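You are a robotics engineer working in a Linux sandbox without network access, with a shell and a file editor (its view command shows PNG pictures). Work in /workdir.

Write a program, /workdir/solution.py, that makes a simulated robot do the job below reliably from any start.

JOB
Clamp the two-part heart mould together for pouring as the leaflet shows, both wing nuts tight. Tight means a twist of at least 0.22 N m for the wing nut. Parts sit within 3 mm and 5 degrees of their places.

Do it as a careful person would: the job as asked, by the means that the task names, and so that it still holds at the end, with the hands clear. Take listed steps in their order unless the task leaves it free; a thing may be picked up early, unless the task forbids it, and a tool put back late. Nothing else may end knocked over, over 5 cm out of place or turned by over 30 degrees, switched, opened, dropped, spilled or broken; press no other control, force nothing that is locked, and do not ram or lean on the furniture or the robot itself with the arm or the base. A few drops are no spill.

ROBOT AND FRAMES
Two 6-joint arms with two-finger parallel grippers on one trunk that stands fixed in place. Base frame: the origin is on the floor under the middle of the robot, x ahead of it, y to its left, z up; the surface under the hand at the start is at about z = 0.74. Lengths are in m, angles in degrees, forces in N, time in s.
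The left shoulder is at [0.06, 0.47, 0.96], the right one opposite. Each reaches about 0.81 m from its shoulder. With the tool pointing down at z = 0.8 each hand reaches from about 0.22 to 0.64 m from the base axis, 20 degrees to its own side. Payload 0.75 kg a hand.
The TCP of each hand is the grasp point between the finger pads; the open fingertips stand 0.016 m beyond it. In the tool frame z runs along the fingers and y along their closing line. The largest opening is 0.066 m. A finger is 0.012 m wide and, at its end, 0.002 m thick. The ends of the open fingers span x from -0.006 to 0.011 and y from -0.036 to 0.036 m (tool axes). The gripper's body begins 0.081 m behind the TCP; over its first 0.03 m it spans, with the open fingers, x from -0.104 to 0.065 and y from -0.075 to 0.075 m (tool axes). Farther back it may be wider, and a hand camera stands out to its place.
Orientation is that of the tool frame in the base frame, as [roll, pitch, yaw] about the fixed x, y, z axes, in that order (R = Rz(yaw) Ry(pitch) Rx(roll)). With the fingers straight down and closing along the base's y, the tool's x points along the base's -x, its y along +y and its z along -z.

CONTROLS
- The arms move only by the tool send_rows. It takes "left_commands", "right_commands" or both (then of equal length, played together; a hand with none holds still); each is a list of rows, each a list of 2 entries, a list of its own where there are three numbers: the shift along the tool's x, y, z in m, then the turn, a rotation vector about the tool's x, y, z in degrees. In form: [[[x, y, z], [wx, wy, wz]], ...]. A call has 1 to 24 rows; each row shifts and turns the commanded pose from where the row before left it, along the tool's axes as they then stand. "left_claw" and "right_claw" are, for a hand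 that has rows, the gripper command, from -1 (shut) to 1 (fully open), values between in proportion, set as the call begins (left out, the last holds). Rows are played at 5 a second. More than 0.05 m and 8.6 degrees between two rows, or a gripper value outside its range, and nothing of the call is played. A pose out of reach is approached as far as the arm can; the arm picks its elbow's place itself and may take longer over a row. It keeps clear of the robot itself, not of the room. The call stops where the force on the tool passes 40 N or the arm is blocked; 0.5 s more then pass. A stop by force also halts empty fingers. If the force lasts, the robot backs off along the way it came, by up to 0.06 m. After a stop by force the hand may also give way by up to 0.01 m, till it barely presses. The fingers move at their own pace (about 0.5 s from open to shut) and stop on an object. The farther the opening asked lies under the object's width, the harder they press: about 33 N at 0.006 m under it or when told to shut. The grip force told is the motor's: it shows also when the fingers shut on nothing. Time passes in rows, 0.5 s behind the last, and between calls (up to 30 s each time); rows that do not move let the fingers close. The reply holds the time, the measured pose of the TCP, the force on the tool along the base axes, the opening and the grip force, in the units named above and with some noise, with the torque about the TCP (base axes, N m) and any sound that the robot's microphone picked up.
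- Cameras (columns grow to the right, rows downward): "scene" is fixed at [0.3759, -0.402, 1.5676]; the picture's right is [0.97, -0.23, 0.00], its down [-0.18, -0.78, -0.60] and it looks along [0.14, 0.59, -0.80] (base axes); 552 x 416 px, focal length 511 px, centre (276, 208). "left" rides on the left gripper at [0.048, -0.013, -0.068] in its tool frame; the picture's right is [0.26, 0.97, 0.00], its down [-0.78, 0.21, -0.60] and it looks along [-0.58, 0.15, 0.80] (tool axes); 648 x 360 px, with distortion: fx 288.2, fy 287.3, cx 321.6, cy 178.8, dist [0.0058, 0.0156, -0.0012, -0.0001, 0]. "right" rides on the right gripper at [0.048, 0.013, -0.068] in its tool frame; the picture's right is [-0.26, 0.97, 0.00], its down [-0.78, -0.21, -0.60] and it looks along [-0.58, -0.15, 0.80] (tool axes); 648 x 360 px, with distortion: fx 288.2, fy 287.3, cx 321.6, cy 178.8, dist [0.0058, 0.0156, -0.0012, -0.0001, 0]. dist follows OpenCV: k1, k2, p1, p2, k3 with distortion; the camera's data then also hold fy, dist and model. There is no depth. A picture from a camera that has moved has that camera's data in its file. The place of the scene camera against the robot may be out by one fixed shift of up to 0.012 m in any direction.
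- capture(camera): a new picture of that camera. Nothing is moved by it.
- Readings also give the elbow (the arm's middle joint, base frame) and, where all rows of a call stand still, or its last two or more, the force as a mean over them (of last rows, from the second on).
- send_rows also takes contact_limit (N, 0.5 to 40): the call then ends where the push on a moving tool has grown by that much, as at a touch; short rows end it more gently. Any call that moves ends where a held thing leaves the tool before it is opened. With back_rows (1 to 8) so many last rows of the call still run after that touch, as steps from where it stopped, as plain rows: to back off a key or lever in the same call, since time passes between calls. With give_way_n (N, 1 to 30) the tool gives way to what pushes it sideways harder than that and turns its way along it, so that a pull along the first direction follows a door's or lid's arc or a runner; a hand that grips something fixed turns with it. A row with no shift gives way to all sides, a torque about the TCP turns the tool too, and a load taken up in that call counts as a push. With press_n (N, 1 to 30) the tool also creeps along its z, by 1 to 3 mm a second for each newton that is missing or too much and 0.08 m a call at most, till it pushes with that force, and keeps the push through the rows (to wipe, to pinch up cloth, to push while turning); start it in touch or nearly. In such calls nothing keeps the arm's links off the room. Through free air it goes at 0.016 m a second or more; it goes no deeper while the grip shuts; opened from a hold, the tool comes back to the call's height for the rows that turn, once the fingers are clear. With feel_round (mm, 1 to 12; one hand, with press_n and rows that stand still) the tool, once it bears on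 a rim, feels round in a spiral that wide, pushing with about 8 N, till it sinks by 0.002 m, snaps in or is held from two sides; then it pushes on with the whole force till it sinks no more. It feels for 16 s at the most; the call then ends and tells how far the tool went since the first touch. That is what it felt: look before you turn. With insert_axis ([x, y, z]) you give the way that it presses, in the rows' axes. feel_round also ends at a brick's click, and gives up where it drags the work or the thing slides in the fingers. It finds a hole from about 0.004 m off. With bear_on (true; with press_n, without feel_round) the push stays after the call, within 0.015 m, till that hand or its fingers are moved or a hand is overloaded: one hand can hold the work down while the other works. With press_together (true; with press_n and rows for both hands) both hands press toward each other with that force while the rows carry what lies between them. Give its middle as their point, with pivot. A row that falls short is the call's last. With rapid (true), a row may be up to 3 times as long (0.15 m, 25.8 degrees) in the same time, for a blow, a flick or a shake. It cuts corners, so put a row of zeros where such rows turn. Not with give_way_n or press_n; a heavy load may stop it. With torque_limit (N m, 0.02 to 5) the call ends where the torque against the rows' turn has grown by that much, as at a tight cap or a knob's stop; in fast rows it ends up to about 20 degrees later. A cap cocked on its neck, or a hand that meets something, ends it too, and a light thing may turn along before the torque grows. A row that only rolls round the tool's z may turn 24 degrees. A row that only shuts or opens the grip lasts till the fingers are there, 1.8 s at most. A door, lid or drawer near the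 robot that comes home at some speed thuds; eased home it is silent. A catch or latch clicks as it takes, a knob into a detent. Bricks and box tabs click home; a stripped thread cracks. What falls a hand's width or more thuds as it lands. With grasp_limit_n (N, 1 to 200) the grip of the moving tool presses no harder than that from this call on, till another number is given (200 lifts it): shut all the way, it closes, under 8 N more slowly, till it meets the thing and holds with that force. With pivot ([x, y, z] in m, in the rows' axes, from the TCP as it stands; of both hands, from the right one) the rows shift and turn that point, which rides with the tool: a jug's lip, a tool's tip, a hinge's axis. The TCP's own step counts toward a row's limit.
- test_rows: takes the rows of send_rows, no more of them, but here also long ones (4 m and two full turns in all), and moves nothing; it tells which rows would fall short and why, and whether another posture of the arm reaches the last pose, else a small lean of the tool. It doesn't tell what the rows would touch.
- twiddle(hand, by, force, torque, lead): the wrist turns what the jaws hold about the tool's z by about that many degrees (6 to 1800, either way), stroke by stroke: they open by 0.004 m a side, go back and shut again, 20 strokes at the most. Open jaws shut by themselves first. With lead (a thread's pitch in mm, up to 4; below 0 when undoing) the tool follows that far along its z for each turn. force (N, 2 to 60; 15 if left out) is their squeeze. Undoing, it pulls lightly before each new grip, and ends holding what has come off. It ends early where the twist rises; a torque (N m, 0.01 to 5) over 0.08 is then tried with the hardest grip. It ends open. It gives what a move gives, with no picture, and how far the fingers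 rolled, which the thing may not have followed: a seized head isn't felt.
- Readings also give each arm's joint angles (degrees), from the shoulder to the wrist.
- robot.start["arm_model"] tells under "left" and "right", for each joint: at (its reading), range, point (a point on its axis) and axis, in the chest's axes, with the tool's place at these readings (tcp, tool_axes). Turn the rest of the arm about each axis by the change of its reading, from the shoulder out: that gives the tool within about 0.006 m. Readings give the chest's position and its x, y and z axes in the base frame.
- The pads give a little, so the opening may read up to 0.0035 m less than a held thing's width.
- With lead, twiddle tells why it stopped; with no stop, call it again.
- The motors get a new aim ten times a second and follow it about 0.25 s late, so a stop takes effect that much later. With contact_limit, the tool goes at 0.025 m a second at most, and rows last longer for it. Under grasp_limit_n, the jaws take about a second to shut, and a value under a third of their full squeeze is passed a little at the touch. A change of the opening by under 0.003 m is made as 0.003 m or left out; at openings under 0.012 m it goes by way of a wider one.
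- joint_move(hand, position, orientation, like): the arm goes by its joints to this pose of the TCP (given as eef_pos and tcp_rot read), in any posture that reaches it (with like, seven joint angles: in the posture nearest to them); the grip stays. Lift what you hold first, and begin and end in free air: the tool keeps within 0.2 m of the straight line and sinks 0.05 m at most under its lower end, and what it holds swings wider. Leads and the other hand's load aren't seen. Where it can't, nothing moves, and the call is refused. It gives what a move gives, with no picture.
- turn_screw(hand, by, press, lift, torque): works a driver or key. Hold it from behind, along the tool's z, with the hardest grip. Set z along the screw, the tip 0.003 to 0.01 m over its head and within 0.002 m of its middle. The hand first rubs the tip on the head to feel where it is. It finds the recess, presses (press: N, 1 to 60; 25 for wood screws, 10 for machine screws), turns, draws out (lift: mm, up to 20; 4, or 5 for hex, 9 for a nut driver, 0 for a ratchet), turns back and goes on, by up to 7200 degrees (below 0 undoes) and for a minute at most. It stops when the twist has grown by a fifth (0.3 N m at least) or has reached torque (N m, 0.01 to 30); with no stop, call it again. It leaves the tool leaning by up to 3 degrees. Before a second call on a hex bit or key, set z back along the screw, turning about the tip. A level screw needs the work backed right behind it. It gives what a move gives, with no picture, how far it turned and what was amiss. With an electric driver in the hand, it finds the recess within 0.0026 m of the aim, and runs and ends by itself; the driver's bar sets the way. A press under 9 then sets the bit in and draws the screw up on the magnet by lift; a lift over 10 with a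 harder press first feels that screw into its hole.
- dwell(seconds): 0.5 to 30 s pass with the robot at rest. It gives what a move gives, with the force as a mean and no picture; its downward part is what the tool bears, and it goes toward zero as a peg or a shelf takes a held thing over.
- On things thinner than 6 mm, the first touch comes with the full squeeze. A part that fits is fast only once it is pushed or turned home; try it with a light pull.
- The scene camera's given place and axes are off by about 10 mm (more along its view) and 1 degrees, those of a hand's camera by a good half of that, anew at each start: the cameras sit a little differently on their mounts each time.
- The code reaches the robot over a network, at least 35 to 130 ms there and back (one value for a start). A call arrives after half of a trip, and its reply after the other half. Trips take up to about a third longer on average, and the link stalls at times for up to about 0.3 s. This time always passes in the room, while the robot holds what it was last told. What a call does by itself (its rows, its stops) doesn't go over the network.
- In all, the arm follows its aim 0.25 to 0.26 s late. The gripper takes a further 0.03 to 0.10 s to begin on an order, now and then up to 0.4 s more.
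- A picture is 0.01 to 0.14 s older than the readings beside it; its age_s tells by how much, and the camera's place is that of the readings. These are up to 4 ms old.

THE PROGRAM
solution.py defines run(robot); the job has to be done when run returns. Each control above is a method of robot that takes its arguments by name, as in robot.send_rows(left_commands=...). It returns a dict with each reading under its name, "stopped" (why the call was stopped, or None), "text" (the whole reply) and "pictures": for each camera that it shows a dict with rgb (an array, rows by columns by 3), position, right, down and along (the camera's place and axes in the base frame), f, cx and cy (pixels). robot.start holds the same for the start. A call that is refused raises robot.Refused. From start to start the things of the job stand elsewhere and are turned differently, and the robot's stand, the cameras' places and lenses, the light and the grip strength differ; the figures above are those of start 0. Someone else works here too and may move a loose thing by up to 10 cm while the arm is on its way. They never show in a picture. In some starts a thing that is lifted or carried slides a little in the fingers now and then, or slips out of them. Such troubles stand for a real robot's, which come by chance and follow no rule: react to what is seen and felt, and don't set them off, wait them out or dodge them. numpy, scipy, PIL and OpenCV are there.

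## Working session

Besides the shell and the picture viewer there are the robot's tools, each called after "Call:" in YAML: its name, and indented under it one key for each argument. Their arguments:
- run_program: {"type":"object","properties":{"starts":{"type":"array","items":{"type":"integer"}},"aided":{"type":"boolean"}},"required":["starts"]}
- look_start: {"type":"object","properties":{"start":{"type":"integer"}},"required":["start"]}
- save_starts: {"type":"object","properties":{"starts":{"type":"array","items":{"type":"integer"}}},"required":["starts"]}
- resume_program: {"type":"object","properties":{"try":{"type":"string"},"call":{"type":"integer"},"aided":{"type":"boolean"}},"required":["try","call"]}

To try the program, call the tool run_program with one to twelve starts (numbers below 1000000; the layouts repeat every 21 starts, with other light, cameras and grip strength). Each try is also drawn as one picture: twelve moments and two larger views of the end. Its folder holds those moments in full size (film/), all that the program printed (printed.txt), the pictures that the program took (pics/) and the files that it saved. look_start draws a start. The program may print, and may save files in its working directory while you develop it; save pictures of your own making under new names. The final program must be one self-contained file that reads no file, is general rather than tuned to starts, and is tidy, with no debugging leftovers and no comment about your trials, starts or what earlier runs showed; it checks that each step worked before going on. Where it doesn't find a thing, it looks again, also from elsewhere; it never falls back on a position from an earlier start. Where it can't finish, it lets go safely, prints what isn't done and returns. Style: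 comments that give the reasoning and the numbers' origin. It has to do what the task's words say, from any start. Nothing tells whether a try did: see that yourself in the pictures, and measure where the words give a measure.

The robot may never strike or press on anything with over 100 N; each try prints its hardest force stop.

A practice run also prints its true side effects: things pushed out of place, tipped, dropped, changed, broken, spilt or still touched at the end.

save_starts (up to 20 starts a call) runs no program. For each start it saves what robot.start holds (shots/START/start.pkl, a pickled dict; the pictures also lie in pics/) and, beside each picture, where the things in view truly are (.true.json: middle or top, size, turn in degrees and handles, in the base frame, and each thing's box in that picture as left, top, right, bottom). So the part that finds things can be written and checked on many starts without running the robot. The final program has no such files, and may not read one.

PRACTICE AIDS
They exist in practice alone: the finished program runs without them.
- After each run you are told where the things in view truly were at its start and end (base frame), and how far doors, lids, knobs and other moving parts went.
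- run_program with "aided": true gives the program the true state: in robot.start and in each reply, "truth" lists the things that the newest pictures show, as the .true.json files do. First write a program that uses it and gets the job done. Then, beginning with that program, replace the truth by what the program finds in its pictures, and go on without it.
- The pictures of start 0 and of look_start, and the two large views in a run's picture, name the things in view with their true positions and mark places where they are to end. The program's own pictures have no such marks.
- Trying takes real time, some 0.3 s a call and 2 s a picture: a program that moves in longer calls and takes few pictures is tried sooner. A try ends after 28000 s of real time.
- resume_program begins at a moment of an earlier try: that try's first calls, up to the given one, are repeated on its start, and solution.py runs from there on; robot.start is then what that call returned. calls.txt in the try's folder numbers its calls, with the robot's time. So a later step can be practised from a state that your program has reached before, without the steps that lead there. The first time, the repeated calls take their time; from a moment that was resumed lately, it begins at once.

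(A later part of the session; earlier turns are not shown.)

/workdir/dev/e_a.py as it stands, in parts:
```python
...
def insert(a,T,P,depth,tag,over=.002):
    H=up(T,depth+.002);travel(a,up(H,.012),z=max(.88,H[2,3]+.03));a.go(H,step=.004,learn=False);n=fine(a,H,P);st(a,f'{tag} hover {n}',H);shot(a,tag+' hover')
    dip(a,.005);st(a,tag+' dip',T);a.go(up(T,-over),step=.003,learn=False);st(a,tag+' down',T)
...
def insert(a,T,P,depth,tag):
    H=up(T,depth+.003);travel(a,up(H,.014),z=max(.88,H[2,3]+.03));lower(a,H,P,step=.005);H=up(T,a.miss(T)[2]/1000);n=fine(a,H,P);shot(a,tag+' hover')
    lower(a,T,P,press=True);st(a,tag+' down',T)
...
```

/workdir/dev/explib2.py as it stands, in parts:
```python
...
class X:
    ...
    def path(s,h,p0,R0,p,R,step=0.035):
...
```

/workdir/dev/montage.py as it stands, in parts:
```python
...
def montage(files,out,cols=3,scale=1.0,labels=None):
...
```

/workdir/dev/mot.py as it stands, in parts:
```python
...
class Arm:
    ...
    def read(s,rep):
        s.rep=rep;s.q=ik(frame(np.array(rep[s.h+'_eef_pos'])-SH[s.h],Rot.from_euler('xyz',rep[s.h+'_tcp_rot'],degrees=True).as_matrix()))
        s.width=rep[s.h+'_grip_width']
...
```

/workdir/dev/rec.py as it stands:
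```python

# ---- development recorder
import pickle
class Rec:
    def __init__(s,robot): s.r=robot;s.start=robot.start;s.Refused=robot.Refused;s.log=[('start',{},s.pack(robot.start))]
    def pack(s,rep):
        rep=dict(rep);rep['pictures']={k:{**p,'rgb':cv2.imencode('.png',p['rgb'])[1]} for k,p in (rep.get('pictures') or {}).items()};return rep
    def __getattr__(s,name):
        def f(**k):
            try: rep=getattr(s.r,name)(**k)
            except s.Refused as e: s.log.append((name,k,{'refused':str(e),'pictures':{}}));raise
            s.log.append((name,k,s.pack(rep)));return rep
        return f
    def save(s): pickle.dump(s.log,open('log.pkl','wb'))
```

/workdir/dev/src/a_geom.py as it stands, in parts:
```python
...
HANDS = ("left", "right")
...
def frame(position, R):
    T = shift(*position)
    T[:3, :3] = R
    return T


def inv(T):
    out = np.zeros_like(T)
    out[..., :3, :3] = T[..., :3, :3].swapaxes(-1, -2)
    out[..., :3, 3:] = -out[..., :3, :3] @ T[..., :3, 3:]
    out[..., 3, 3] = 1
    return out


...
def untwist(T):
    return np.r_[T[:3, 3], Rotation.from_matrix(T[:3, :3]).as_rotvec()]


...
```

```bash
cd /workdir/dev
cat > dl.py <<'EOF'
import pickle,cv2,glob
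def load(run):
    L=pickle.load(open(sorted(glob.glob(f'/workdir/runs/*{run}'))[-1]+'/log.pkl','rb'))
    for n,k,r in L:
        for p in r['pictures'].values(): p['rgb']=cv2.imdecode(p['rgb'],1)
    return L
D30=[f'030_start{s}' for s in (42,44,45,46,49,50,53,54,55,56,58,61)]
EOF
python3 - <<'EOF'
import sys;sys.path.insert(0,'/workdir/dev')
from dl import *;from montage import montage
exec(open('/workdir/dev/src/a_geom.py').read())
np.set_printoptions(precision=3,suppress=True,linewidth=200)
L=load('030_start56')
for n,k,r in L[-4:]: print(n,{a:np.round(b,3) if not isinstance(b,str) else b for a,b in k.items()},r.get('left_joint angles'))
M={}
for run in D30:
    L=load(run);t=0;last=None;ds=[];dt=[]
    for n,k,r in L:
        if n=='joint_move' and 'refused' not in r: last=r;dt.append(r['t']-t)
        if n=='capture' and k['camera']!='scene':
            h=k['camera'];p=r['pictures'][h];T=frame(last[h+'_eef_pos'],Rotation.from_euler('xyz',last[h+'_tcp_rot'],degrees=True).as_matrix())
            C=frame(p['position'],Rotation.from_matrix(np.c_[p['right'],p['down'],p['along']]).as_matrix());M.setdefault((run,h),[]).append(untwist(inv(T)@C))
        t=r.get('t',t)
    print(run,[ (np.mean(M[run,h],0)*1000).round(1) for h in HANDS],np.std(M[run,'right'],0)*1000,max(dt).__round__(1),[round(L[0][2]['pictures'][c]['f']) for c in ('scene','left','right')])
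print(r.keys(),p.keys())
ims=[]
for run in ('030_start58','030_start44'):
    ims+=[p['rgb'][...,::-1].copy() for n,k,r in load(run)[1:] for p in r['pictures'].values()][1:7]
montage(ims,'/workdir/view/a.png',3,.85)
EOF
```

```text
capture {'camera': 'left'} None
joint_move {'hand': 'left', 'position': array([0.461, 0.229, 0.909]), 'orientation': array([-179.063,   -6.796, -173.608]), 'like': array([-28.967,  28.894,   0.   ,  77.735,  -4.79 ,  78.42 , -34.246])} [29.0, 30.9, 0.0, 77.7, 4.9, 78.3, 34.3]
capture {'camera': 'left'} None
joint_move {'hand': 'left', 'position': array([0.554, 0.24 , 0.903]), 'orientation': array([179.311, -21.978,  -2.703]), 'like': array([-28.182,  28.381,   0.   ,  82.587,  11.421,  49.3  , 148.699])} None
030_start42 [array([  47.9,  -12.5,  -67.2, -544.6, -418.5, 1263.8]), array([  47.1,   12.4,  -67.6, -448.1, -582.7, 1758.9])] [0.265 0.442 0.227 0.839 1.01  0.578] 4.4 [504, 288, 288]
030_start44 [array([  47.3,  -12.5,  -67.2, -544. , -418.3, 1264.3]), array([  49.4,   12.9,  -65.9, -447.6, -582.7, 1758.8])] [0.37  0.585 0.121 1.677 1.464 1.648] 7.6 [444, 288, 288]
030_start45 [array([  47. ,  -13. ,  -67.1, -543.1, -418.5, 1264.2]), array([  47.2,   12.2,  -67.6, -448.5, -582.2, 1759.1])] [0.561 1.121 0.325 0.526 0.797 1.731] 4.3 [572, 288, 288]
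030_start46 [array([  47.4,  -12.5,  -67.1, -544.1, -418.1, 1263.9]), array([  47.4,   12.4,  -67.5, -448.3, -581.8, 1758.8])] [0.298 0.597 0.23  1.341 0.661 1.576] 7.5 [514, 288, 288]
030_start49 [array([  47.3,  -12.4,  -67.1, -543.7, -418.6, 1264.8]), array([  47.6,   12.5,  -67.6, -447.8, -583.1, 1759.9])] [0.369 0.381 0.166 1.523 1.463 0.689] 4.3 [572, 288, 288]
030_start50 [array([  46.9,  -11.8,  -67.2, -543.6, -418.9, 1263.3]), array([  47.8,   12.4,  -67.5, -447.8, -582.4, 1758.1])] [0.328 0.363 0.26  0.636 1.229 0.642] 2.3 [552, 288, 288]
030_start53 [array([  47.9,  -12.9,  -67.2, -543.1, -418.4, 1265.8]), array([  47.4,   12.7,  -67.5, -448. , -582.7, 1760.5])] [0.378 0.262 0.253 0.954 0.611 1.062] 2.7 [572, 288, 288]
030_start54 [array([  47.8,  -12.7,  -67.1, -543.7, -418.3, 1263.6]), array([  47.4,   12.7,  -67.3, -447.9, -582.4, 1758.1])] [0.489 0.268 0.238 0.882 0.745 0.947] 4.7 [480, 288, 288]
030_start55 [array([  47.2,  -12.8,  -67.1, -544.1, -418.5, 1264.5]), array([  47.5,   12.8,  -67.5, -448.6, -583.2, 1759.1])] [0.4   0.387 0.19  1.41  1.545 0.746] 4.3 [515, 288, 288]
030_start56 [array([  47.5,  -12.3,  -67.2, -543.5, -417.7, 1264.3]), array([  47.3,   12.5,  -67.7, -447.9, -581.1, 1759.8])] [0.297 0.343 0.26  1.197 0.999 0.571] 4.6 [464, 288, 288]
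030_start58 [array([  47.7,  -12.7,  -67.1, -544.4, -418.4, 1264. ]), array([  47.6,   12.6,  -67.5, -448.6, -582.2, 1758.5])] [0.421 0.268 0.197 1.154 0.979 0.639] 4.7 [404, 288, 288]
030_start61 [array([  47.7,  -12.6,  -67.3, -543.8, -418.8, 1264.1]), array([  47.5,   12.4,  -67.5, -447.6, -582.2, 1759.2])] [0.339 0.356 0.272 1.2   1.203 1.307] 5.2 [506, 288, 288]
dict_keys(['stopped', 'text', 't', 'left_eef_pos', 'left_tcp_rot', 'left_contact_force', 'left_ft_torque', 'left_grip_width', 'left_grip_force', 'left_joint angles', 'left_elbow', 'right_eef_pos', 'right_tcp_rot', 'right_contact_force', 'right_ft_torque', 'right_grip_width', 'right_grip_force', 'right_joint angles', 'right_elbow', 'chest position', 'chest axes', 'truth', 'pictures']) dict_keys(['position', 'right', 'down', 'along', 'f', 'cx', 'cy', 'fy', 'dist', 'model', 'age_s', 'rgb'])
```

```bash
cd /workdir; ls; ls dev dev/src; cat dev/src/a_geom.py; cat dev/rec.py dev/dl.py
```

```text
dev
pics
runs
shots
solution.py
start0
view
dev:
G.pkl
ba.pkl
ba.py
ba2.py
ba_show.py
cal.py
data.py
dl.py
e_a.py
e_a1.py
e_a2.py
e_a3.py
e_a4.py
e_a5.py
e_a6.py
e_a7.py
e_a8.py
e_a9.py
e_b.py
e_n.py
e_ramp.py
e_rep.py
e_rep2.py
e_set.py
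err1.py
err2.py
err3.py
explib.py
explib2.py
fing.pkl
fing.py
fing2.py
fr1.py
fr2.py
fr3.py
fr4.py
fr5.py
fr6.py
fr7.py
fr8.py
kin.py
last.py
layouts.json
mkcal.py
montage.py
mot.py
nutv.py
nutv2.py
o.sh
out.txt
plot.py
rec.py
shapes.py
src
vis0.py

dev/src:
a_geom.py
import itertools

import cv2
import numpy as np
from scipy.spatial import ConvexHull
from scipy.spatial.transform import Rotation

rad, deg = np.radians, np.degrees
MM = 0.001
TABLE = 0.74
HANDS = ("left", "right")


# ---------------------------------------------------------------- frames
# A pose is a 4 x 4 matrix. Most helpers also take stacks of poses.

def turn(axis, angle):
    """Turn about the x, y or z axis (0, 1, 2) by an angle in radians."""
    T = np.tile(np.eye(4), np.shape(angle) + (1, 1))
    i, j = (axis + 1) % 3, (axis + 2) % 3
    T[..., i, i] = T[..., j, j] = np.cos(angle)
    T[..., j, i] = np.sin(angle)
    T[..., i, j] = -np.sin(angle)
    return T


def shift(x=0.0, y=0.0, z=0.0):
    T = np.tile(np.eye(4), np.broadcast(x, y, z).shape + (1, 1))
    T[..., 0, 3], T[..., 1, 3], T[..., 2, 3] = x, y, z
    return T


def frame(position, R):
    T = shift(*position)
    T[:3, :3] = R
    return T


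def inv(T):
    out = np.zeros_like(T)
    out[..., :3, :3] = T[..., :3, :3].swapaxes(-1, -2)
    out[..., :3, 3:] = -out[..., :3, :3] @ T[..., :3, 3:]
    out[..., 3, 3] = 1
    return out


def apply(T, points):
    return points @ T[..., :3, :3].swapaxes(-1, -2) + T[..., None, :3, 3]


def twist(v):
    """Pose from a shift and a rotation vector."""
    return frame(v[:3], cv2.Rodrigues(np.array(v[3:], float))[0])


def untwist(T):
    return np.r_[T[:3, 3], Rotation.from_matrix(T[:3, :3]).as_rotvec()]


def raised(T, dz):
    return shift(z=dz) @ T


def on_table(x, y, yaw):
    return shift(x, y, TABLE) @ turn(2, yaw)


def pointing_down(x, y, z, yaw, pitch=0):
    return shift(x, y, z) @ turn(2, rad(yaw)) @ turn(1, np.pi - rad(pitch))


HALF_TURN = turn(2, np.pi)


# ---------------------------------------------------------------- arm kinematics
# Link lengths as robot.start["arm_model"] gives them: an upper arm of 0.3 m with the elbow 0.06 m
# to its side, a forearm of 0.3 m, and three wrist axes that meet 0.2 m behind the TCP.

UPPER, KNEE, FORE, HAND = np.hypot(0.3, 0.06), np.arctan2(0.06, 0.3), 0.3, 0.1998


def forward(q):
    """Tool pose in the shoulder's frame."""
    elbow = turn(2, q[..., 0]) @ turn(1, q[..., 1] + KNEE) @ shift(z=UPPER)
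    wrist = elbow @ turn(1, q[..., 2] - KNEE) @ shift(z=FORE)
    return wrist @ turn(2, q[..., 3]) @ turn(1, q[..., 4]) @ turn(2, q[..., 5]) @ shift(z=HAND)


def inverse(T):
    """Joint angles (elbow up, wrist bent down) and the wrist's distance from the shoulder."""
    W = T[..., :3, 3] - T[..., :3, 2] * HAND
    d = np.linalg.norm(W, axis=-1)
    q0 = np.arctan2(W[..., 1], W[..., 0])
    slope = np.arctan2(np.hypot(W[..., 0], W[..., 1]), W[..., 2])
    q1 = slope - KNEE - np.arccos(np.clip((UPPER**2 + d * d - FORE**2) / (2 * UPPER * d), -1, 1))
    q2 = slope - q1 + np.arccos(np.clip((FORE**2 + d * d - UPPER**2) / (2 * FORE * d), -1, 1))
    M = turn(1, -q1 - q2) @ turn(2, -q0) @ T
    q3 = np.arctan2(M[..., 1, 2], M[..., 0, 2])
    q5 = np.arctan2(M[..., 2, 1], -M[..., 2, 0])
    return np.stack([q0, q1, q2, q3, np.arccos(np.clip(M[..., 2, 2], -1, 1)), q5], -1), d


def friction_band(q):
    """Middle and half width of the band of (command - reading) in which each joint stands still.

    The middle is the sag of the soft joints under the links' weight, the width is their friction,
    which grows with that load. Masses and gains are fitted to the joints' readings in free motion.
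    """
    waist = turn(2, q[0])
    elbow = (waist @ turn(1, q[1] + KNEE))[:3, 2] * UPPER
    fore = waist @ turn(1, q[1] + q[2])
    wrist = elbow + fore[:3, 2] * FORE
    rolled = fore @ turn(2, q[3])
    along = (rolled @ turn(1, q[4]))[:3, 2]
    masses = [(0.8, elbow * 0.65), (0.32, elbow + (wrist - elbow) * 0.35),
              (0.41, elbow + (wrist - elbow) * 0.8), (0.71, wrist + along * 0.1)]
    axes = [(np.zeros(3), waist[:3, 1], 0), (elbow, waist[:3, 1], 1), (wrist, fore[:3, 2], 3), (wrist, rolled[:3, 1], 3)]
    load = np.zeros(6)
    for j, (point, axis, first) in enumerate(axes, 1):
        load[j] = sum(np.cross(c - point, [0, 0, -9.81 * m]) @ axis for m, c in masses[first:])
    middle = -load * rad([0, 0.145, 0.17, 1.6, 0.8, 0])
    half = rad([0.12, 0.25, 0.2, 0.12, 0.25, 0.12]) + np.abs(load) * rad([0, 0.075, 0.07, 0, 0, 0])
    return middle, half

# ---- development recorder
import pickle
class Rec:
    def __init__(s,robot): s.r=robot;s.start=robot.start;s.Refused=robot.Refused;s.log=[('start',{},s.pack(robot.start))]
    def pack(s,rep):
        rep=dict(rep);rep['pictures']={k:{**p,'rgb':cv2.imencode('.png',p['rgb'])[1]} for k,p in (rep.get('pictures') or {}).items()};return rep
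    def __getattr__(s,name):
        def f(**k):
            try: rep=getattr(s.r,name)(**k)
            except s.Refused as e: s.log.append((name,k,{'refused':str(e),'pictures':{}}));raise
            s.log.append((name,k,s.pack(rep)));return rep
        return f
    def save(s): pickle.dump(s.log,open('log.pkl','wb'))
import pickle,cv2,glob
def load(run):
    L=pickle.load(open(sorted(glob.glob(f'/workdir/runs/*{run}'))[-1]+'/log.pkl','rb'))
    for n,k,r in L:
        for p in r['pictures'].values(): p['rgb']=cv2.imdecode(p['rgb'],1)
    return L
D30=[f'030_start{s}' for s in (42,44,45,46,49,50,53,54,55,56,58,61)]
```

```bash
cd /workdir; ls runs | tr '\n' ' '
```

```text
003_start13 004_start13 005_start13 006_start6 006_start9 007_start0 007_start1 007_start10 007_start5 007_start6 007_start9 008_start10 008_start5 008_start6 008_start9 009_start5 010_start0 010_start5 011_start5 012_start6 013_start6 014_start5 015_start10 015_start6 016_start6 017_start6 018_start6 019_start6 020_start6 021_start6 022_start6 024_start6 025_start6 026_start6 027_start6 028_start6 029_start6 030_start42 030_start44 030_start45 030_start46 030_start49 030_start50 030_start53 030_start54 030_start55 030_start56 030_start58 030_start61 
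```

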